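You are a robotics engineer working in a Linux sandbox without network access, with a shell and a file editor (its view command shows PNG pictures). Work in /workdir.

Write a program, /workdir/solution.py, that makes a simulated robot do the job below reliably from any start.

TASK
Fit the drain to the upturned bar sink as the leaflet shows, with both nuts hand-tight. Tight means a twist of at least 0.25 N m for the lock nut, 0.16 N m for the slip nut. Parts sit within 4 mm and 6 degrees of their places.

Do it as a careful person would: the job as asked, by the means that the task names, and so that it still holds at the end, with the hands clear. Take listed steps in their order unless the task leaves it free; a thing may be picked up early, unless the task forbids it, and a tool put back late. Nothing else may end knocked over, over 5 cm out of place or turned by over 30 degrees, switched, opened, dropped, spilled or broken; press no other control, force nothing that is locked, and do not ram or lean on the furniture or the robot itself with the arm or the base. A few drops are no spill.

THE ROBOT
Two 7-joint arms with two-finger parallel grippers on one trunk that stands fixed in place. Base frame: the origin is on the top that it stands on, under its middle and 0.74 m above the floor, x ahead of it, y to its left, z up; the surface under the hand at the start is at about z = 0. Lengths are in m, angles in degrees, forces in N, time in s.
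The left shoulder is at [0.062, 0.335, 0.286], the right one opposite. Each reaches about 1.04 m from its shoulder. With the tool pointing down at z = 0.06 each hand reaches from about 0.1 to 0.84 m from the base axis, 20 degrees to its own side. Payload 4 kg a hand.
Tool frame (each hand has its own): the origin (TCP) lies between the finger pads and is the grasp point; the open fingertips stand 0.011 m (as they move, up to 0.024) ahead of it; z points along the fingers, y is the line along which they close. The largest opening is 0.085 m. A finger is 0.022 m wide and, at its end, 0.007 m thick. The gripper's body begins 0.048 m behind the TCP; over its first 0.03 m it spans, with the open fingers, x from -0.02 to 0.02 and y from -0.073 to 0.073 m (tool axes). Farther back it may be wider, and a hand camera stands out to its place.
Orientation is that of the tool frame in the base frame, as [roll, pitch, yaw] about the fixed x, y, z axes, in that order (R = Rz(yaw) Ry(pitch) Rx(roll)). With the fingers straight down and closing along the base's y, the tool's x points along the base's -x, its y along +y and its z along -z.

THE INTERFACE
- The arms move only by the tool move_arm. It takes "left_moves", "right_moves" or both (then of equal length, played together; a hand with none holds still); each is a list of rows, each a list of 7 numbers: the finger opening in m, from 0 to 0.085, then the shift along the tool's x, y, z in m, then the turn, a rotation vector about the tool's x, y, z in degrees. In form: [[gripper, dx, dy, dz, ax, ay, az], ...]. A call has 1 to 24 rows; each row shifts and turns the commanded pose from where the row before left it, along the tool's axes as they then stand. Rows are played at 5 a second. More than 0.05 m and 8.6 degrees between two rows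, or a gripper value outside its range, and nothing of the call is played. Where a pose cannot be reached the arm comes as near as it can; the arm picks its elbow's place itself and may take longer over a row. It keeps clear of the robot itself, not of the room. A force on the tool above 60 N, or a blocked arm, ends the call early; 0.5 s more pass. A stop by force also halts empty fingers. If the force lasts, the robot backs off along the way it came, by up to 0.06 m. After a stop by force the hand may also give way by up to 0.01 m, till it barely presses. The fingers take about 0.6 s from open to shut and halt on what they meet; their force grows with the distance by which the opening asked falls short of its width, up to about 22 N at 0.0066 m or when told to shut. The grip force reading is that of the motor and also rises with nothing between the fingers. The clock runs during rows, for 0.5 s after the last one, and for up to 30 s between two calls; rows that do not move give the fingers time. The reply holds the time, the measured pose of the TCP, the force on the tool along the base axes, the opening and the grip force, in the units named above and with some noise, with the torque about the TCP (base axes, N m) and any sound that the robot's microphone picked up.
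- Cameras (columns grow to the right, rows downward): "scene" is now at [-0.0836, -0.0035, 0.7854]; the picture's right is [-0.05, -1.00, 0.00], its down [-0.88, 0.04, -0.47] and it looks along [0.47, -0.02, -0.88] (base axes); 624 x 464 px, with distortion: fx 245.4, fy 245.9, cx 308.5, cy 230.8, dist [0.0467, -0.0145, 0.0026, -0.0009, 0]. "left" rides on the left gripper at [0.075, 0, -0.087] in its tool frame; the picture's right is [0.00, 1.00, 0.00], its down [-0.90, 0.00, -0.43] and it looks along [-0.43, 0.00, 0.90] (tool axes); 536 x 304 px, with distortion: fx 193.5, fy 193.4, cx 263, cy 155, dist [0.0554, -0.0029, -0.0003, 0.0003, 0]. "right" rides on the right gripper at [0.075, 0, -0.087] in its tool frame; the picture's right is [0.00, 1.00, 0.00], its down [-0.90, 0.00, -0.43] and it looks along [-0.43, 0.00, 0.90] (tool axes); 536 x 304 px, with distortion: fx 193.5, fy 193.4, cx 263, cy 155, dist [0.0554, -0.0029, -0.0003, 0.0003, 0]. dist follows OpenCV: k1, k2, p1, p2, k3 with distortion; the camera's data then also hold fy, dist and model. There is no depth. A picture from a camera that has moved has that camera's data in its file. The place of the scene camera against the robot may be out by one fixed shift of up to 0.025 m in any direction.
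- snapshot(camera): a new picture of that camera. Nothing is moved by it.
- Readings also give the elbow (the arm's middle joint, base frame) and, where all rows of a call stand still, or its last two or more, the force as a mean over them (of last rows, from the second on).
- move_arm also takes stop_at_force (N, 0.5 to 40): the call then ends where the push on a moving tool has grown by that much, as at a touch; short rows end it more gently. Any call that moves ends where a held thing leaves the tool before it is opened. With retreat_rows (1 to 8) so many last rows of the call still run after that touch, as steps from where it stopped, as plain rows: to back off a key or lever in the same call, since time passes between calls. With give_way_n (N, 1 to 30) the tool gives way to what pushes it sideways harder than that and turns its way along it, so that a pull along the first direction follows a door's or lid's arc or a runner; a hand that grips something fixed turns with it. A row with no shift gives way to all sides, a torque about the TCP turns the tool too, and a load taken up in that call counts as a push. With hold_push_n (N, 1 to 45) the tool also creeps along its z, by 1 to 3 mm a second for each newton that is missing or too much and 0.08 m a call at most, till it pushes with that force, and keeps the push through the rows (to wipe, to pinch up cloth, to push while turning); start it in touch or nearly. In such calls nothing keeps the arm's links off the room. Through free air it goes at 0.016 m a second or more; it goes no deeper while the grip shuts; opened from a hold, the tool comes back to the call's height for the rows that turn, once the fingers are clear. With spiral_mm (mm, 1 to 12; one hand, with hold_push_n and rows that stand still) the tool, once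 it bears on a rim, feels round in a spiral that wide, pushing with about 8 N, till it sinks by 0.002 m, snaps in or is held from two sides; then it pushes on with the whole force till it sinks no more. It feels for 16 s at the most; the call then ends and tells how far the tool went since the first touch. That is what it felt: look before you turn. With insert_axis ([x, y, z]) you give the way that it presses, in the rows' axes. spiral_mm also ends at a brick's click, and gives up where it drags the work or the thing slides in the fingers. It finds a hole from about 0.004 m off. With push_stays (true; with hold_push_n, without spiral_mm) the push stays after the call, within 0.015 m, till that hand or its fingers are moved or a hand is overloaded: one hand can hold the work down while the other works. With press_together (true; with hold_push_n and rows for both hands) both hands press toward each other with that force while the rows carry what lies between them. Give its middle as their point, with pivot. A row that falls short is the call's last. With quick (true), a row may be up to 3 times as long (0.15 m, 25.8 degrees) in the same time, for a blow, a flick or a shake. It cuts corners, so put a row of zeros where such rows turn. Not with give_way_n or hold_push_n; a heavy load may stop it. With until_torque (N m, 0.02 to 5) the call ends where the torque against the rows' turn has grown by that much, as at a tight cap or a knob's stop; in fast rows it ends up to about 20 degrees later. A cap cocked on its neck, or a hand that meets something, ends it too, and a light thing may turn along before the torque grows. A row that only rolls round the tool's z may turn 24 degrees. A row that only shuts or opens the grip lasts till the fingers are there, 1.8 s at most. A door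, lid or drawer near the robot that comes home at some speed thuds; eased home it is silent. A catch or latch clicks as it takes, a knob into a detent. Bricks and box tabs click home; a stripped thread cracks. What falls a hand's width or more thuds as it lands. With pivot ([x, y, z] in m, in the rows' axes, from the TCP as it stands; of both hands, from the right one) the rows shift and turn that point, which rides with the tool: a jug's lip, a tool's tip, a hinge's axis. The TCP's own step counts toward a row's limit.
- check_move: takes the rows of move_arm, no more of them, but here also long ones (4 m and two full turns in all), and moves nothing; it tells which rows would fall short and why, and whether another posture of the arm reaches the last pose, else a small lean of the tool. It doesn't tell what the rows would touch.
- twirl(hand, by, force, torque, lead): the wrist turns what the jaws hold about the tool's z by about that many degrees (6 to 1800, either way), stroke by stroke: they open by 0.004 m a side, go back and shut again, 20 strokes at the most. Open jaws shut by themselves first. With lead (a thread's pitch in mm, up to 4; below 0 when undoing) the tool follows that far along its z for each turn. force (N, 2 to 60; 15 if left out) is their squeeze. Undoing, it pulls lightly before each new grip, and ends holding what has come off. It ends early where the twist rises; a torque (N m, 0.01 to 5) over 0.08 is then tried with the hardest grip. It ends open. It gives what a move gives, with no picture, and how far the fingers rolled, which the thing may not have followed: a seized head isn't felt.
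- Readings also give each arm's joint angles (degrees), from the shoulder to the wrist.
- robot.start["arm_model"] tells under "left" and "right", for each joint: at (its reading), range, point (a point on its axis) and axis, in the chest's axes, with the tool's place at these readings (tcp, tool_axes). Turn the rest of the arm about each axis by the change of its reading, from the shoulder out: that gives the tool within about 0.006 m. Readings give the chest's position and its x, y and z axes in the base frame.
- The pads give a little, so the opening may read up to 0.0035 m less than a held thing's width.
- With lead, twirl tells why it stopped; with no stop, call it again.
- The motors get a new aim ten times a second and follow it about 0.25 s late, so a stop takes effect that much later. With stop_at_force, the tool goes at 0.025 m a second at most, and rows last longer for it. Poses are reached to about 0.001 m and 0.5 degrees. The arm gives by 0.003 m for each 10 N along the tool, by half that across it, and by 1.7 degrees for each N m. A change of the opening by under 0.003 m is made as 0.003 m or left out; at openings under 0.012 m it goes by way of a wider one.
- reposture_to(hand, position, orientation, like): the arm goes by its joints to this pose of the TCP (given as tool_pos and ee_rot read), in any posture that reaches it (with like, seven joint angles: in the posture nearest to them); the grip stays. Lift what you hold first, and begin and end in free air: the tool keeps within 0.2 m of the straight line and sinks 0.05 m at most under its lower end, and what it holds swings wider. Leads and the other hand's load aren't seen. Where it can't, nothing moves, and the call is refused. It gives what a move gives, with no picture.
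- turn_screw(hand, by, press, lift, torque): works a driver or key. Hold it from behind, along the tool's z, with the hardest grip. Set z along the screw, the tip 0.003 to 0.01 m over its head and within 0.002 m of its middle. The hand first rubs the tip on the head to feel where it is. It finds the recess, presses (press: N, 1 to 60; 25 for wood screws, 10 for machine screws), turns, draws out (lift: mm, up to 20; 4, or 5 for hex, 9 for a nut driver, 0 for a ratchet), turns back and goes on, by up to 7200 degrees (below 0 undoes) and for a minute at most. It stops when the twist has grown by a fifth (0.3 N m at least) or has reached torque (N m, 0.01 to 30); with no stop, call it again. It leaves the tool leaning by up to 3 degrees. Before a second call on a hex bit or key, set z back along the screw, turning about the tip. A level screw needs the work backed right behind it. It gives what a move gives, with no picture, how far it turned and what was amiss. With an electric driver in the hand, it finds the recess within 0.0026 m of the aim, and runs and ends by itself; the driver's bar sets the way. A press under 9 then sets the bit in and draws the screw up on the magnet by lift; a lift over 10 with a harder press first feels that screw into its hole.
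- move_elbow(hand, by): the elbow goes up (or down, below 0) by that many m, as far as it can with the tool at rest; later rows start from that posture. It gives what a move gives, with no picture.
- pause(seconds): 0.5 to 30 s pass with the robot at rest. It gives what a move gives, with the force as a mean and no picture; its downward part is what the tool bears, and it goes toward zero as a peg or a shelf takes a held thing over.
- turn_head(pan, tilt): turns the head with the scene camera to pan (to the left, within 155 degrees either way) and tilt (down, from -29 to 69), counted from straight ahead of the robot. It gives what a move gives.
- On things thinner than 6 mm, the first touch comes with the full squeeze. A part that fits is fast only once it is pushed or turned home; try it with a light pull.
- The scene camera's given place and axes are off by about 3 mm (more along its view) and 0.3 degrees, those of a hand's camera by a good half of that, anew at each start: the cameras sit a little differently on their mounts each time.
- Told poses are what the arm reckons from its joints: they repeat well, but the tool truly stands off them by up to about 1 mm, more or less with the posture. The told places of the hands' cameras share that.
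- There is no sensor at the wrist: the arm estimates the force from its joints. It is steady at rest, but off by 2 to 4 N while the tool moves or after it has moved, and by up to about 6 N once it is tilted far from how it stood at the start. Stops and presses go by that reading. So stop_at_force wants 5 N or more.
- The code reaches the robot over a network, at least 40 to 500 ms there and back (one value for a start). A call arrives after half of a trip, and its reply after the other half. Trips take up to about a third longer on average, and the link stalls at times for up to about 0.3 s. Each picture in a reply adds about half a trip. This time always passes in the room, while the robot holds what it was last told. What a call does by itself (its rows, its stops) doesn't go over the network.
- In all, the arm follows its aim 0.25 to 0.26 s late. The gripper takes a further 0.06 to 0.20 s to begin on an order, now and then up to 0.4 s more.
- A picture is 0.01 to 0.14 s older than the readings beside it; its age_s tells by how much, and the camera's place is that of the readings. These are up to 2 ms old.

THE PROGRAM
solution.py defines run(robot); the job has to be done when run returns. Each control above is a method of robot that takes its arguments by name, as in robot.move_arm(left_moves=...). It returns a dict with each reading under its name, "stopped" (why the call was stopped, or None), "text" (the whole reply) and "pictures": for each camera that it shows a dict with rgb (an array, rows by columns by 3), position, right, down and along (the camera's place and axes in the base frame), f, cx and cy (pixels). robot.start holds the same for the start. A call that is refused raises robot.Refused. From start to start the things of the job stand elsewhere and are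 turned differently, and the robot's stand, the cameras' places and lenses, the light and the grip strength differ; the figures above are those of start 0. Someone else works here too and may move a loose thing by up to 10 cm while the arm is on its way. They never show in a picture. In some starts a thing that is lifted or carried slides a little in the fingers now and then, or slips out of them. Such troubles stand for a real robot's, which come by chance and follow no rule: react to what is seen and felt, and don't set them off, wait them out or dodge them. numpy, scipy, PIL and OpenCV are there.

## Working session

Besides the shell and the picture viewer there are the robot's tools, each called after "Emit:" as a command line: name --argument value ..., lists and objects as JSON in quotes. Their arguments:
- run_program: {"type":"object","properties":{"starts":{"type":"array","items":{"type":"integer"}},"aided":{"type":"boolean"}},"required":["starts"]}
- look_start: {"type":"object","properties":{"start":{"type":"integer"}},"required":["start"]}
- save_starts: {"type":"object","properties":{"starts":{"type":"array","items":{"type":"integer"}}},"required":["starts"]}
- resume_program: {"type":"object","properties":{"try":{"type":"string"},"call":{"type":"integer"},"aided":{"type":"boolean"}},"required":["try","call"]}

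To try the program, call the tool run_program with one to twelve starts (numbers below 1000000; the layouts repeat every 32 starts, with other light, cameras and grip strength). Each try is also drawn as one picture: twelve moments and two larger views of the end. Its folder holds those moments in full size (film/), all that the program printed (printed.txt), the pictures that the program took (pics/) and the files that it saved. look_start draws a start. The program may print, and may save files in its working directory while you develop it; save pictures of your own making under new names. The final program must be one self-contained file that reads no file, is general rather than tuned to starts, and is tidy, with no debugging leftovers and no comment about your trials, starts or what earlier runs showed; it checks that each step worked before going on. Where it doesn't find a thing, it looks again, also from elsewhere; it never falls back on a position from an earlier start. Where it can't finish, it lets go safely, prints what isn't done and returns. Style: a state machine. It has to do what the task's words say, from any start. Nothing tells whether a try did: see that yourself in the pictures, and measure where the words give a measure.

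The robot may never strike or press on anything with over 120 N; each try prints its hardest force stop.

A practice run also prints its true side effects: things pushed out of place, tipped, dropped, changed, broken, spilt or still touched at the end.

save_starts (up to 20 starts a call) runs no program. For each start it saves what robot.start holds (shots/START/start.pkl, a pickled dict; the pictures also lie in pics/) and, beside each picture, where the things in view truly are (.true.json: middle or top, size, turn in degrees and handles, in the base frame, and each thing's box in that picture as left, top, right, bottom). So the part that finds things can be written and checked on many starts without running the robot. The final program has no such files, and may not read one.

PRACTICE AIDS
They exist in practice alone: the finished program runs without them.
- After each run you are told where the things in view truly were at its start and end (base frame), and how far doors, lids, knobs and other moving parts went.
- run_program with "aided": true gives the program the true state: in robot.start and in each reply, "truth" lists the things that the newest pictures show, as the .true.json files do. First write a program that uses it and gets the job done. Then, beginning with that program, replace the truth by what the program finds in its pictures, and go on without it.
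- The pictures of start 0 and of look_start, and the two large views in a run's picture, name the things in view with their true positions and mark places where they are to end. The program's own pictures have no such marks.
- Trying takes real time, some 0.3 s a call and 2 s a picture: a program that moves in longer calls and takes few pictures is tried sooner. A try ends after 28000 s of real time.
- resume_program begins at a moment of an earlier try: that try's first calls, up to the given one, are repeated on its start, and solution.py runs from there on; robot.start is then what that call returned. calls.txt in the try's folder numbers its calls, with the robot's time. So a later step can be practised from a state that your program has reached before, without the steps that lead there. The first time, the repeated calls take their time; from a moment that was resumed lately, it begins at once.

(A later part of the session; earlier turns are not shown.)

```bash
cd /workdir; cat src/e_arm.py; cat dev/ds.py dev/z_dev.py dev/x28.py
```

```text
# ---------------------------------------------------------------------------- the arms

UPPER_ARM, FOREARM, WRIST = 0.421, 0.314, 0.3095
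# Balls that cover the hand behind its palm, with its camera: x, y, z and radius.
HAND_BALLS = np.array([(0.083, -0.01, -0.10, 0.026), (0.083, 0.01, -0.10, 0.026),
                       (0.06, -0.025, -0.16, 0.03), (0.06, 0.025, -0.16, 0.03),
                       (-0.035, 0, -0.103, 0.028), (0, 0, -0.11, 0.04), (0, 0, -0.16, 0.045),
                       (0, 0, -0.21, 0.045), (0, 0, -0.26, 0.045), (0, 0, -0.31, 0.05)])
SNUG, ROOMY = 0.003, 0.018      # least gap to other things at a grasp, and on the way
STANDOFF = 0.075                # from the last look at a part to the grasp


def backed(pose, by):
    return pose.moved(-by * pose.axis)


class Setback(Exception):
    """A step did not work; the job has to look how things stand and try again."""


class NoWay(Setback):
    """A hand cannot get to where it is needed. Nothing was moved."""


class Link:
    """The robot's controls and its latest readings."""

    def __init__(self, robot):
        self.robot = robot
        self.readings = robot.start

    def call(self, control, **arguments):
        try:
            reply = getattr(self.robot, control)(**arguments)
        except self.robot.Refused as refusal:
            raise Setback(f"{control} was refused: {refusal}") from refusal
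        if "left_tool_pos" in reply:
            self.readings = reply
        return reply


class Arm:
    def __init__(self, link, name):
        self.link, self.name = link, name
        self.sense = 1 if name == "right" else -1       # of the first and the last joint
        start = link.readings
        self.shoulder = np.add(start["chest position"], start["arm_model"][name]["point"][1])
        self.shoulder[:2] = start["arm_model"][name]["point"][0][:2]
        self.room = self.other = None
        self.aim = self.pose            # the commanded pose, which the rows build on
        self.jaws = WIDEST
        self.mount = np.zeros(6)
        self.calibrated = False
        self.load = self.held = None    # the part in the jaws, and its pose in the tool frame
        self.gripped = 0.0              # the opening at which the jaws closed on it
        self.mishaps = []               # poses at which the arm was stopped, or was making for then

    def reading(self, name):
        return self.link.readings[f"{self.name}_{name}"]

    @property
    def pose(self):
        axes = Rotation.from_euler("xyz", self.reading("ee_rot"), degrees=True).as_matrix()
        return Pose(np.array(self.reading("tool_pos"), float), axes)

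    @property
    def opening(self):
        return self.reading("opening")

    @property
    def joints(self):
        return np.array(self.reading("joint angles"), float)

    @property
    def slant(self):
        """The lean of the tool at which the held part stands upright."""
        return np.degrees(np.arctan2(self.held.axis[0], -self.held.axis[2]))

    def picture(self):
        data = self.link.call("snapshot", camera=self.name)["pictures"][self.name]
        return Picture(data, self.mount, self.pose, self.opening)

    def links(self):
        """Cylinders that cover this arm as it stands."""
        pose, elbow = self.pose, np.array(self.reading("elbow"))
        wrist = pose.p - WRIST * pose.axis
        return [rod(self.shoulder, elbow, 0.05), rod(elbow, wrist, 0.05),
                rod(wrist, pose.outward([0.03, 0, -0.06]), 0.075)]

    # ---- planning

    def elbows(self, wrists):
        """Where the elbow is for each place of the wrist, when it is kept high."""
        reach = wrists - self.shoulder
        span = length(reach)
        cosine = (UPPER_ARM ** 2 + span ** 2 - FOREARM ** 2) / (2 * UPPER_ARM * span)
        rise = (np.arcsin(reach[..., 2] / span) + np.arccos(np.clip(cosine, -1, 1)))[..., None]
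        return self.shoulder + UPPER_ARM * (np.cos(rise) * unit(reach * [1, 1, 0]) + np.sin(rise) * UP)

    def postures(self, poses):
        """The joint angles for each tool pose, with the elbow high and the wrist bent forward."""
        p, R = np.array([pose.p for pose in poses]), np.array([pose.R for pose in poses])
        wrist = p - WRIST * R[:, :, 2]
        elbow, out = self.elbows(wrist), unit((wrist - self.shoulder) * [1, 1, 0])
        upper, fore, side = unit(elbow - self.shoulder), unit(wrist - elbow), np.cross(UP, out)
        tool = np.stack([np.cross(side, fore), side, fore], axis=1) @ R * [-1, -1, 1]
        roll, twist = bearing(tool[:, :, 2].T), bearing((tool[:, 2] * [-1, 1, 1]).T)
        lift, drop = (bearing([v[:, 2], np.sum(v * out, axis=1)]) for v in (upper, fore))
        return np.column_stack([self.sense * bearing(out.T), lift, 0 * lift, (drop - lift) % 360,
                                -self.sense * roll, angle_between(tool[:, :, 2], UP), -self.sense * twist])

    def balls(self, poses, opening=None):
        """Middles and radii of balls that cover the hand, its load and the forearm at each pose."""
        corners = gripper_blocks(self.jaws_width() if opening is None else opening)
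        if self.load:
            corners += [self.held.outward(circle(r, z)) for r, z, _ in self.load.profile[1::2]]
        balls = np.vstack([np.pad(np.vstack(corners), ((0, 0), (0, 1))), HAND_BALLS])
        p, R = np.array([pose.p for pose in poses]), np.array([pose.R for pose in poses])
        wrist = p - WRIST * R[:, :, 2]
        elbow = self.elbows(wrist)
        points = np.concatenate([p[:, None] + np.einsum("nij,kj->nki", R, balls[:, :3]),
                                 np.stack([elbow, (elbow + wrist) / 2], axis=1)], axis=1)
        return points, np.append(balls[:, 3], [0.05, 0.05])

    def closes_in(self, poses):
        """Whether a path comes close to the other arm, and closer than at its start."""
        points, radii = self.balls([self.aim] + poses)
        gaps = np.min([cylinder_gap(points, *link) - radii for link in self.other.links()], axis=(0, 2))
        return gaps.min() < min(gaps[0] - 0.005, SNUG)

    def overshoots(self, poses):
        """Whether a path takes the hand to the table's edge, and farther out than at its ends."""
        points, radii = self.balls(poses)
        within = np.min((self.room.inside(points) - radii)[:, :-2], axis=1)
        return within.min() < min(within[0], within[-1], 0.015) - 0.01

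    def burden(self, poses, margin, opening=None, without=None, alone=False, passing=False):
        """A cost for each tool pose: infinite out of reach or within margin of something.

        The part named by without is no obstacle; with alone, the other arm will make way.
        The arm must also keep out of all that is not known to be free, except low down at a grasp."""
        ends = np.array([pose.outward([0 * UP, -WRIST * UP]) for pose in poses])
        span = length(ends[:, 1] - self.shoulder)
        around, *_, roll, bend, twist = np.abs(self.postures(poses).T)
        # Near a joint's limit, or with a straight wrist, the arm would swing its elbow aside.
        strain = (excess(0.30 - span, 0.025) + excess(span - 0.65, 0.04) + excess(bend - 95, 12)
                  + excess(35 - bend, 7) + excess(roll - 100, 15) + excess(twist - 135, 10)
                  + excess(twist - 80, 35) * (not passing))

        points, radii = self.balls(poses, opening)
        other = [(self.other.shoulder, UP, 0.3, 0.05)] if alone else self.other.links()
        gaps = np.min(self.room.gaps(points, without, other) - radii, axis=-1)
        over_table = np.min(points[..., 2] - radii, axis=1) + Room.SINKAGE
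        to_edge = self.room.inside(points) - radii
        to_unknown = self.room.unknown(points, radii)
        doubt = (excess(0.04 - to_edge.min(axis=1), 0.02) + excess(0.035 - to_unknown, 0.02).sum(axis=0)
                 + excess(0.025 - to_edge[:, -2], 0.006))       # the elbow may swing back into a wall

        cost = strain + excess(0.03 - gaps, 0.012).sum(axis=0) + doubt * (5 if passing else 1)
        for mishap in self.mishaps:
            cost += 20 * np.all(length(ends - mishap.outward([0 * UP, -WRIST * UP])) < 0.08, axis=1)
        fits = ((span > 0.258) & (span < 0.718) & (around < 165) & (bend < 113) & ((twist < 170) | passing)
                & (gaps.min(axis=0) > margin) & (over_table > margin)
                & (to_unknown.min(axis=0) > margin - 0.008))
        return np.where(fits, cost, np.inf)

    def jaws_width(self):
        return self.opening if self.load else self.jaws

    def polar(self, pose):
        """A pose as the wrist's bearing and distance from the shoulder, height, twist and lean."""
        reach = pose.p - WRIST * attitude(pose.yaw, pose.lean)[:, 2] - self.shoulder
        return np.array([bearing(reach), length(reach[:2]), pose.p[2],
                         wrap(pose.yaw - bearing(reach)), pose.lean])

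    def from_polar(self, around, out, z, twist, lean):
        R = attitude(around + twist, lean)
        p = self.shoulder + out * heading(around) + WRIST * R[:, 2]
        return Pose(np.array([p[0], p[1], z]), R)

    def sweep(self, first, last, lowest):
        """Poses between two polar poses. Those out of reach sink, but not below lowest."""
        swing = min(7, 3 / max(first[1], last[1]))
        count = 1 + int(np.max(np.abs(last - first) / (swing, 0.03, 0.04, 15, 10)))
        steps = np.linspace(first, last, count + 1)[1:]
        _, out, z, _, lean = steps.T
        ceiling = (self.shoulder[2] + np.sqrt(np.maximum(0.7 ** 2 - out ** 2, 0))
                   - WRIST * np.cos(np.radians(lean)))
        steps[:, 2] = np.minimum(z, np.maximum(ceiling, lowest))
        return [self.from_polar(*step) for step in steps]

    def routes(self, origin, goal):
        """Ways to the goal from here or nearby, best first: up, round the shoulder, and down."""
        first, last = self.polar(origin), self.polar(goal)
        wound = self.sense * self.joints[6]
        first[3] = wound + wrap(first[3] - wound)
        high = max(first[2], last[2], 0.37)
        found = []
        for start, end, out in itertools.product(
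                {min(first[2] + rise, high) for rise in (0, 0.05, 0.11, 0.2, 1)},
                {min(last[2] + rise, high) for rise in (0, 0.08, 1)}, (None, 0.19, 0.3, 0.42, 0.5)):
            if out and min(start, end) < high:
                continue
            stops = [np.array([*first[:2], start, *first[3:]]), np.array([*last[:2], end, *last[3:]])]
            if out:
                stops[1:1] = [np.array([stop[0], out, high, stop[3], 0]) for stop in stops]
            up = self.sweep(first, stops[0], first[2]) if start > first[2] else []
            across = [pose for a, b in zip(stops, stops[1:])
                      for pose in self.sweep(a, b, min(first[2], last[2]))]
            route = up + across + (self.sweep(stops[-1], last, last[2]) if end > last[2] else [])
            if self.overshoots([origin] + route):
                continue
            cost = self.crossing_cost(route[:-1], (origin, goal))
            if min(pose.p[2] for pose in across) > high - 0.001 and not (out or self.closes_in(route)):
                cost = min(cost, 1000)      # above everything on the table: the last resort
            travel = sum(length(b.p - a.p) for a, b in zip([origin] + route, route))
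            found.append((cost + 2 * travel, route[:-1] + [goal]))
        return [route for cost, route in sorted(found, key=rating) if np.isfinite(cost)]

    def detours(self, goal):
        """Ways to the goal that begin with a step aside, to get out of a narrow place."""
        steps = [[self.aim.moved(share * step) for share in (0.3, 0.6, 1)]
                 for step in np.vstack([circle(0.05, 0.08), circle(0.08, 0.18)])]
        costs = [self.burden(step, SNUG, passing=True).sum() for step in steps]
        return [steps[k] + route for k in np.argsort(costs) if np.isfinite(costs[k])
                for route in self.routes(steps[k][-1], goal)[:1]]

    def crossing_cost(self, poses, ends):
        """The cost of passing these poses; straight above the ends a snug gap will do."""
        if not poses:
            return 0.0
        at_ends = [min(length((pose.p - end.p)[:2]) + end.apart(pose)[1] / 200 for end in ends) < 0.02
                   for pose in poses]
        cost = self.burden(poses, np.where(at_ends, -0.001, ROOMY), passing=True)
        cost = np.where(at_ends & np.isfinite(cost), 0, cost)
        return cost.max() / 2 + cost.sum() / 5

    # ---- moving

    def rows(self, poses):
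        steps = [b.seen_from(a) for a, b in zip([self.aim] + poses, poses)]
        return [[float(v) for v in (self.jaws, *step.p,
                                    *Rotation.from_matrix(step.R).as_rotvec(degrees=True))]
                for step in steps]

    def can_follow(self, poses):
        poses = poses[::-1][::-(-len(poses) // 24)][::-1]
        try:
            reply = self.link.call("check_move", **{f"{self.name}_moves": self.rows(poses)})
        except Setback:
            return False
        return "would fall short" not in reply["text"]

    def follow(self, poses, step=0.035, swing=8.0, **guards):
        """Play a path. Gives why it was stopped, if it was."""
        aims = []
        for a, b in zip([self.aim] + poses, poses):
            count = int(np.max(np.divide(a.apart(b), (step, swing)))) + 1
            aims += [a.toward(b, (k + 1) / count) for k in range(count)]
        for k in range(0, len(aims), 24):
            batch = aims[k:k + 24]
            reply = self.link.call("move_arm", **{f"{self.name}_moves": self.rows(batch)}, **guards)
            far, angle = self.pose.apart(batch[-1])
            self.aim = self.pose if reply["stopped"] or far > 0.002 or angle > 1.5 else batch[-1]
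            self.check_hold(reply)
            if reply["stopped"] or far > 0.012 or angle > 6:
                return reply["stopped"] or "the arm fell short"
        return None

    def go(self, poses, **pace):
        stopped = self.follow(poses, **pace)
        if stopped:
            self.mishaps += [self.pose, poses[-1]]
            raise Setback(f"the {self.name} arm was stopped: {stopped}")

    def settle(self, goal):
        """Go straight to a nearby pose and take out what is left of the error."""
        self.go([goal, goal], step=0.015, swing=5)
        far, angle = self.pose.apart(goal)
        if far > 0.0008 or angle > 0.8:
            self.aim = self.pose
            self.go([goal, goal])

    def route_to(self, goal, then=()):
        """A route that the arm can follow, and the poses after it; None if there is none."""
        routes = self.routes(self.aim, goal) or self.detours(goal)
        return next((route for route in routes[:3] if self.can_follow(route + list(then))), None)

    def travel(self, goals, onward=lambda goal: (), opening=None):
        """Go to the first of these poses that can be got to, and be gone on from."""
        self.jaws = opening or self.jaws
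< truncated lines 292-306 >
...planned.

        A wrist that is bent backward comes right by itself, unless the forearm has rolled over."""
        start, planned = self.joints, self.postures([self.aim])[0]
        strayed = abs(start[2]) > 20 if start[5] > 0 else abs(start[4]) > 90
        if not strayed or abs(planned[6] - start[6]) > 270:
            return
        for like in np.linspace(start, planned, int(np.abs(planned - start).max() // 35) + 2)[1:]:
            try:
                reply = self.link.call(
                    "reposture_to", hand=self.name, position=self.aim.p.tolist(), like=like.tolist(),
                    orientation=Rotation.from_matrix(self.aim.R).as_euler("xyz", degrees=True).tolist())
            except Setback:
                return
            if reply["stopped"]:
                self.aim = self.pose
            self.check_hold(reply)

    def feel_toward(self, goal, force=8.0, step=0.005):
        """Go slowly toward a pose. Tells whether something was touched on the way."""
        stopped = self.follow([goal], step=step, stop_at_force=force)
        if stopped and "force" not in stopped:
            raise Setback(f"the {self.name} arm was stopped: {stopped}")
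        return bool(stopped)

    def rise(self, by):
        self.go([self.aim.moved(max(by, 0) * UP)], step=0.02)

    def withdraw(self):
        """Leave a low spot: upward, or backward if the robot's own body is above."""
        if self.can_follow([self.aim.moved(z * UP) for z in (0.03, 0.07, 0.12)]):
            self.rise(0.04)
        else:
            self.go([self.aim.moved(0.005 * UP), backed(self.aim, STANDOFF)], step=0.02)

    def set_jaws(self, opening):
        self.jaws = min(opening, WIDEST)
        self.follow([self.aim])

    def grasp(self, part, pose):
        """Shut the jaws on a part that has this pose."""
        self.set_jaws(0.0)
        if not -0.004 < self.opening - span(part, pose) < 0.0025:
            raise Setback(f"the jaws did not close on the {part.name}")
        held = pose.seen_from(self.pose)
        middle = held.outward(part.height / 2 * UP)
        middle[1] = np.sign(middle[1]) * WALL if pinched(part, pose) else 0.0
        axis = unit(held.axis * [1, 0, 1])
        self.held = Pose(middle - part.height / 2 * axis, frame_along(axis))
        self.load, self.gripped = part, self.opening
        self.room.lifted.add(part)

    def release(self, opening):
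        self.load = None
        self.set_jaws(opening)

    def twirl(self, by, torque):
        """Screw a nut on from above. Gives how far the fingers rolled and if the twist rose."""
        before = self.joints[6]
        reply = self.link.call("twirl", hand=self.name, by=by, torque=torque, lead=1000 * PITCH)
        self.aim, self.jaws = self.pose, max(self.opening, 0.072)
        wound = self.sense * (self.joints[6] - before)
        self.go([Pose(self.aim.p, self.aim.R @ turn(share * wound * UP)) for share in (0.3, 0.6, 1)])
        if reply["stopped"] and "twist" not in reply["stopped"]:
            raise Setback(f"the nut could not be turned: {reply['stopped']}")
        return reply["fingers rolled"], bool(reply["stopped"])

    def stroke(self, arc, width, torque):
        """Shut the jaws and swing along an arc. Gives the angle swung and if the twist rose."""
        self.set_jaws(0.0)
        if abs(self.opening - width) > 0.008:
            raise Setback("the jaws did not close on the nut")
        stopped = self.follow(arc[1:], until_torque=torque)
        if stopped and "torque" not in stopped and "twist" not in stopped:
            raise Setback(f"the nut could not be turned: {stopped}")
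        if abs(self.opening - width) > 0.008:
            raise Setback("the jaws slid off the nut")
        return abs(wrap(self.pose.yaw - arc[0].yaw)), bool(stopped)

    def check_hold(self, reply):
        if self.load and ("left the tool" in (reply["stopped"] or "") or self.opening < 0.5 * self.gripped):
            part, self.load = self.load, None
            self.room.last_seen[part] = self.pose.outward(self.held.p)
            raise Setback(f"the {part.name} slipped out of the jaws")


import sys,glob,json,re,os,time,cv2,numpy as np
sys.path.insert(0,'/workdir/dev')
from mont import mont
src=''.join(open(f).read() for f in sorted(glob.glob('/workdir/src/[a-z]_*.py')))
exec(compile(src,'sol','exec'))
A0=np.column_stack([[0,1,0],[-0.9026,0,-0.4307],[-0.4307,0,0.9026]])
NAMES={p.name:p for p in PARTS}; NAMES['flanged tailpiece']=TAILPIECE
def pic(f,opening=0.085,mount=np.zeros(6)):
    d=json.load(open(f.replace('.png','.json'))); d['rgb']=cv2.imread(f)[:,:,::-1].copy()
    hand=None
    if 'scene' not in f:
        R=np.column_stack([d[k] for k in('right','down','along')])@A0.T
        hand=Pose(np.array(d['position'])-R@CAMERA,R)
    p=Picture(d,mount,hand,opening); p.bgr=d['rgb'][:,:,::-1].copy(); p.f=f
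    return p
def truth(k):
    T={}
    for c in('scene','left','right'):
        for t in json.load(open('/workdir/shots/%d/pics/000_%s.true.json'%(k%32,c)))['things']: T[t['name']]=t
    return T
def draw(p,items,s=4,half=60,centre=None,mask=True):
    im=cv2.resize(p.bgr,None,fx=s,fy=s,interpolation=cv2.INTER_CUBIC)
    if mask:
        for c in cv2.findContours(cv2.resize((p.cover==0).astype(np.uint8),None,fx=s,fy=s,interpolation=0),cv2.RETR_LIST,cv2.CHAIN_APPROX_NONE)[0]: cv2.polylines(im,[c],True,(255,255,0),1)
    U=[]
    for o,pose in items:
        uv,n=p.trace(o,pose);U.append(uv)
        for a,b in zip((uv+.5)*s-.5,n):
            cv2.circle(im,tuple(int(v*16) for v in a),14,(0,255,0),-1,cv2.LINE_AA,4)
    if centre is None:
        U=np.vstack(U);centre=(U.min(0)+U.max(0))/2
    if half is None: return im
    return cv2.getRectSubPix(im,(int(2*half*s),int(2*half*s)),tuple(float(v) for v in np.array(centre)*s))
import pickle
def load(run):
    out=[]
    with open((glob.glob('/workdir/runs/%s/log.pkl'%run) or glob.glob('/workdir/runs/%s*/log.pkl'%run))[0],'rb') as f:
        while True:
            try: out.append(pickle.load(f))
            except EOFError: return out
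def rpic(r):
    d=dict(r['data']); d['rgb']=cv2.imdecode(r['png'],1)
    p=Picture(d,r['mount'],None if r['hand'] is None else Pose(*r['hand']),r['opening']); p.bgr=d['rgb'][:,:,::-1].copy(); p.truth=r['truth']; p.n=r['n']
    return p
def rroom(r):
    room=Room([np.array([.06,.33,.286]),np.array([.06,-.33,.286])],0); room.sink=Pose(*r['sink']); room.fitted={NAMES[k]:v for k,v in r['fitted'].items()}
    room.bounds=np.array([[1,0,-2.]]); return room
def tpose(r,part):
    t=r['truth'].get(part.name)
    return t and Pose(np.array(t['centre'])-part.height/2*UP,np.eye(3))
def crop(p,point,half=50,s=4):
    return draw(p,[],s,half,p.pixels(np.array(point)),False)

def checked(run,r):
    if r['state'] not in('check','confirm') or r['hand'] is None: return None
    if int(run[:3])>=23 and r['state']=='check' and r['fitted']: return NAMES[list(r['fitted'])[-1]]
    return r['part'] and NAMES[r['part']]
RUNS=sorted(os.path.basename(os.path.dirname(f)) for f in glob.glob('/workdir/runs/*/log.pkl'))


# ======== development harness
import pickle, time, traceback
_print = print
def print(*a, **k):
    with open('dev.txt', 'a') as f: _print(*a, file=f, **k)
DEV = dict(truth={}, n=0, job=None, log=[], state='')
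_call = Link.call
def call(self, control, **a):
    r = _call(self, control, **a)
    DEV['n'] += 1
    if control == 'snapshot':
        DEV['truth'] = {t['name'].replace('flanged ', ''): t for t in r.get('truth', [])}
    elif control != 'check_move':
        ex = [l for l in r['text'].split('\n') if not l.startswith(('clock','left_','right_','chest','head pan','taken','left joints','right joints'))]
        if ex: print('     >>', DEV['n'], control, [e[:110] for e in ex])
    elif 'fall short' in r['text']:
        print('     >> check', r['text'][-150:].replace('\n', ' '))
    return r
Link.call = call
_pinit = Picture.__init__
def pinit(self, data, mount, hand=None, opening=None):
    _pinit(self, data, mount, hand, opening)
    job = DEV['job']; self.truth = DEV['truth']
    ok, jpg = cv2.imencode('.png', data['rgb'])
    d = {k: v for k, v in data.items() if k != 'rgb'}
    rec = dict(n=DEV['n'], state=DEV['state'], data=d, png=jpg, mount=mount, hand=None if hand is None else (hand.p, hand.R), opening=opening, truth=self.truth,
               part=job.undone[0].name if job.undone else None, arm=job.arm.name, load=bool(job.arm.load), held=None if job.arm.held is None else (job.arm.held.p, job.arm.held.R),
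               sink=None if job.room.sink is None else (job.room.sink.p, job.room.sink.R), fitted={p.name: z for p, z in job.room.fitted.items()})
    with open('log.pkl', 'ab') as f: pickle.dump(rec, f)
Picture.__init__ = pinit
def mm(v): return np.round(np.asarray(v) * 1000, 1).tolist()
def err(part, pose, picture):
    t = picture.truth.get(part.name)
    s = 'at %s tilt %.0f' % (mm(pose.p), angle_between(pose.axis, UP))
    if t: s += ' err %s (true tilt %s)' % (mm(pose.outward(part.height / 2 * UP) - t['centre']), t['tilt'])
    return s
def hook(name, show):
    f = globals()[name]
    def g(*a, **k):
        r = f(*a, **k); s = show(r, *a, **k)
        if s: print('   ', DEV['n'], name, s)
        return r
    globals()[name] = g
def _sink(r, room, picture, held=()):
    t = picture.truth.get('bar sink')
    return '%s %s yaw %.1f' % (r, mm(room.sink.p[:2]) if room.sink else None, bearing(room.sink.R[:, 0]) if room.sink else 0) + (' err %s' % mm(room.sink.p[:2] - t['centre'][:2]) if t and r else '')
hook('locate_sink', _sink)
hook('mount_error', lambda r, room, v: 'NONE (does not show)' if r is None else '%d views %s %s sink %s' % (len(v), mm(r[:3]), np.round(r[3:], 2), mm(room.sink.p[:2])))
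def _best(r, room, picture, part, near=None, reach=0, thorough=False, shun=(), witness=None):
    m, pose = r; mine = part is DEV['job'].part
    t = picture.truth.get(part.name)
    good = pose is not None and t and length(pose.outward(part.height / 2 * UP) - t['centre']) < (0.01 if picture.hand is not None else 0.04)
    if not mine and (m < (0.6 if picture.hand is not None else 0.4) or good or not picture.truth): return
    return '%s e%d %.2f %s' % (part.name + ' W' * bool(witness), 1 + 2 * thorough, m, err(part, pose, picture) if pose else (t and (t['centre'], t['tilt'])))
hook('best_match', _best)
_again = Job.look_again
def again(self, picture, sure, enough):
    m, p = fit_resting(self.room, picture, self.part, self.room.loose[self.part])
    print('   ', DEV['n'], 'again %.2f' % m, err(self.part, p, picture))
    return _again(self, picture, sure, enough)
Job.look_again = again
def _held(r, picture, part, held):
    pose = picture.hand.carrying(r)
    return 'kept ' + err(part, pose, picture) if r is held else 'SLIDE %s %.1f  %s' % (mm(r.p - held.p), angle_between(r.axis, held.axis), err(part, pose, picture))
hook('fit_held', _held)
def _seat(r, room, picture, part):
    t = picture.truth.get(part.name)
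    return '%s %s' % (part.name, r and '%s tilt %.0f' % (mm(r.p - room.on_outlet(part.seat).p), angle_between(r.axis, UP))) + (' true %s %s tilt %s yaw %s' % (t['centre'], t['foot_top_z'], t['tilt'], t['yaw']) if t else '')
hook('fit_seated', _seat)
def method(cls, name, show):
    f = getattr(cls, name)
    def g(self, *a, **k):
        r = f(self, *a, **k); print('   ', DEV['n'], self.name, name, show(self, r, *a, **k)); return r
    setattr(cls, name, g)
method(Arm, 'travel', lambda s, r, *a, **k: '%s yaw %.0f lean %.0f q %s' % (np.round(r.p, 3), wrap(r.yaw), r.lean, np.round(s.reading('joint angles')).astype(int).tolist()))
method(Arm, 'feel_toward', lambda s, r, goal, *a, **k: '%s left %s F %s' % (r, mm(goal.p - s.pose.p), s.reading('wrist_force')) + (' foot %.4f' % s.pose.outward(s.held.p)[2] if s.load else ''))
method(Arm, 'grasp', lambda s, r, *a: 'opening %.4f force %s held %s slant %.0f' % (s.opening, s.reading('grasp_force'), mm(s.held.p), s.slant))
method(Arm, 'stroke', lambda s, r, *a: '%.0f %s opening %.4f Mz %s F %s q %s' % (r[0], r[1], s.opening, s.reading('moment')[2], s.reading('wrist_force'), np.round(s.joints[4:]).astype(int).tolist()))
def state(name):
    f = getattr(Job, name)
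    def g(self):
        DEV['state'] = name
        print('== %s [%s] call %d t=%.0f' % (name, self.undone[0].name if self.undone else '', DEV['n'], self.link.readings['clock']))
        return f(self)
    setattr(Job, name, g)
for n in 'survey find pick set_aside carry lower slip_over check fetch press_ring tighten_lock_nut tighten_slip_nut confirm recover finish give_up'.split():
    if hasattr(Job, n): state(n)
def run(robot):
    job = DEV['job'] = Job(robot)
    try:
        if 'dev_main' in globals(): dev_main(job)
        else: job.run()
    except Exception:
        print(traceback.format_exc()[-1500:]); _print(traceback.format_exc()[-600:])
    _print(*[l[:90] for l in open('dev.txt').read().split('\n') if l.startswith(('Setback', 'The ', 'Not done', 'RES'))][-14:], sep='\n')
ALL = {}
def true_gaps(arm, pose):
    corners = gripper_blocks(arm.jaws_width())
    if arm.load: corners += [arm.held.outward(circle(r, z)) for r, z, _ in arm.load.profile[1::2]]
    balls = np.vstack([np.pad(np.vstack(corners), ((0, 0), (0, 1))), HAND_BALLS])
    w = pose.outward(-WRIST * UP); e = arm.elbows(w)
    P = np.vstack([pose.outward(balls[:, :3]), np.linspace(e, w, 5)]); r = np.append(balls[:, 3], [0.045] * 5)
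    out = {}
    for name, t in ALL.items():
        q = (P - t['centre']) @ turn(t['yaw'] * UP); h = np.array(t['size']) / 2
        if name == 'drain leaflet':
            d = np.stack([np.abs(q[:, 0]) - h[0], (np.abs(q[:, 1]) - h[1] * (1 - P[:, 2] / 0.265)) * 0.94, P[:, 2] - 0.265], 1)
        elif name == 'sink clip carton' or (name in ('tailpiece', 'lock shell') and DEV['job'].undone and name != DEV['job'].part.name and name not in [p.name for p in DEV['job'].room.fitted] and t['centre'][2] < 0.06):
            d = np.abs(q) - h
        else: continue
        out[name] = np.min(length(np.maximum(d, 0)) - r)
    return out
_follow = Arm.follow
def follow(self, poses, *a, **k):
    ALL.update(DEV['truth']); worst = {}
    for a0, b0 in zip([self.aim] + poses, poses):
        for s in (0.5, 1):
            for name, g in true_gaps(self, a0.toward(b0, s)).items():
                if g < worst.get(name, (0.02 if name[0] in 'ds' else 0.006,))[0]: worst[name] = (round(g, 3), np.round(b0.p, 3).tolist())
    if worst: print('   ## NEAR', DEV['n'], self.name, DEV['state'], worst)
    return _follow(self, poses, *a, **k)
Arm.follow = follow
hook('fit_from_above', _held)
hook('tube_offset', lambda r, room, picture, nut: 'NONE (does not show)' if r is None else str(mm(r)))
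DROPS = {}
def dev_main(job):
    job.survey(); skip_to(job, LOCK_NUT)
    for a in job.arms: a.jaws = WIDEST
    state = job.check
    for k in range(14):
        if job.part is not LOCK_NUT: break
        try: state = state()
        except Setback as e: print(f"Setback: {e}."); state = job.recover
```

```bash
cd /workdir; ls runs/105_start116/pics | grep png | tr '\n' ' '; cat dev/mont.py
```

```text
000_left.png 000_right.png 000_scene.png 001_scene.png 018_scene.png 026_left.png 031_left.png 036_left.png 042_left.png 047_left.png 052_left.png 061_left.png 071_left.png 076_left.png 081_left.png 087_left.png 096_left.png 106_left.png 118_right.png 122_right.png 128_right.png 136_right.png 141_right.png 145_right.png 154_right.png 164_right.png 170_right.png 188_left.png 193_left.png 201_left.png 211_left.png 215_left.png 222_left.png 228_left.png 235_left.png 241_left.png 255_left.png 259_left.png 263_left.png 275_left.png 284_left.png 289_left.png 293_left.png 299_left.png 309_left.png 317_left.png 331_right.png 335_right.png 351_right.png 360_left.png 364_left.png 371_left.png 375_left.png 379_left.png 384_left.png 390_left.png 395_left.png 399_left.png 404_left.png 410_scene.png 412_scene.png 423_left.png 427_left.png 435_left.png 439_left.png 458_left.png 462_left.png 467_left.png 471_left.png 475_left.png 484_left.png 492_left.png 497_left.png 501_left.png 507_left.png 517_left.png 522_left.png 526_left.png 534_left.png 547_left.png 551_left.png import sys,cv2,numpy as np
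def mont(files,out,cols=3,scale=1.0,labels=None):
    ims=[cv2.imread(f) if isinstance(f,str) else f for f in files]
    ims=[cv2.resize(i,None,fx=scale,fy=scale,interpolation=cv2.INTER_CUBIC if scale>1 else cv2.INTER_AREA) for i in ims]
    h=max(i.shape[0] for i in ims);w=max(i.shape[1] for i in ims)
    rows=(len(ims)+cols-1)//cols
    M=np.zeros((rows*h,cols*w,3),np.uint8)
    for k,i in enumerate(ims):
        r,c=divmod(k,cols);M[r*h:r*h+i.shape[0],c*w:c*w+i.shape[1]]=i
        lab=labels[k] if labels else (files[k][-28:] if isinstance(files[k],str) else str(k))
        cv2.putText(M,lab,(c*w+3,r*h+12),0,0.4,(0,255,255),1)
    cv2.imwrite(out,M)
if __name__=='__main__':
    mont(sys.argv[4:],sys.argv[1],int(sys.argv[2]),float(sys.argv[3]))
```

```bash
cd /workdir/runs/105_start116/pics; python3 /workdir/dev/mont.py /tmp/m116.png 3 0.85 317_left.png 331_right.png 335_right.png 351_right.png 360_left.png 364_left.png 371_left.png 375_left.png 379_left.png 384_left.png 390_left.png 395_left.png 399_left.png 404_left.png 410_scene.png 423_left.png 427_left.png 435_left.png
```

```text
(no output)
```

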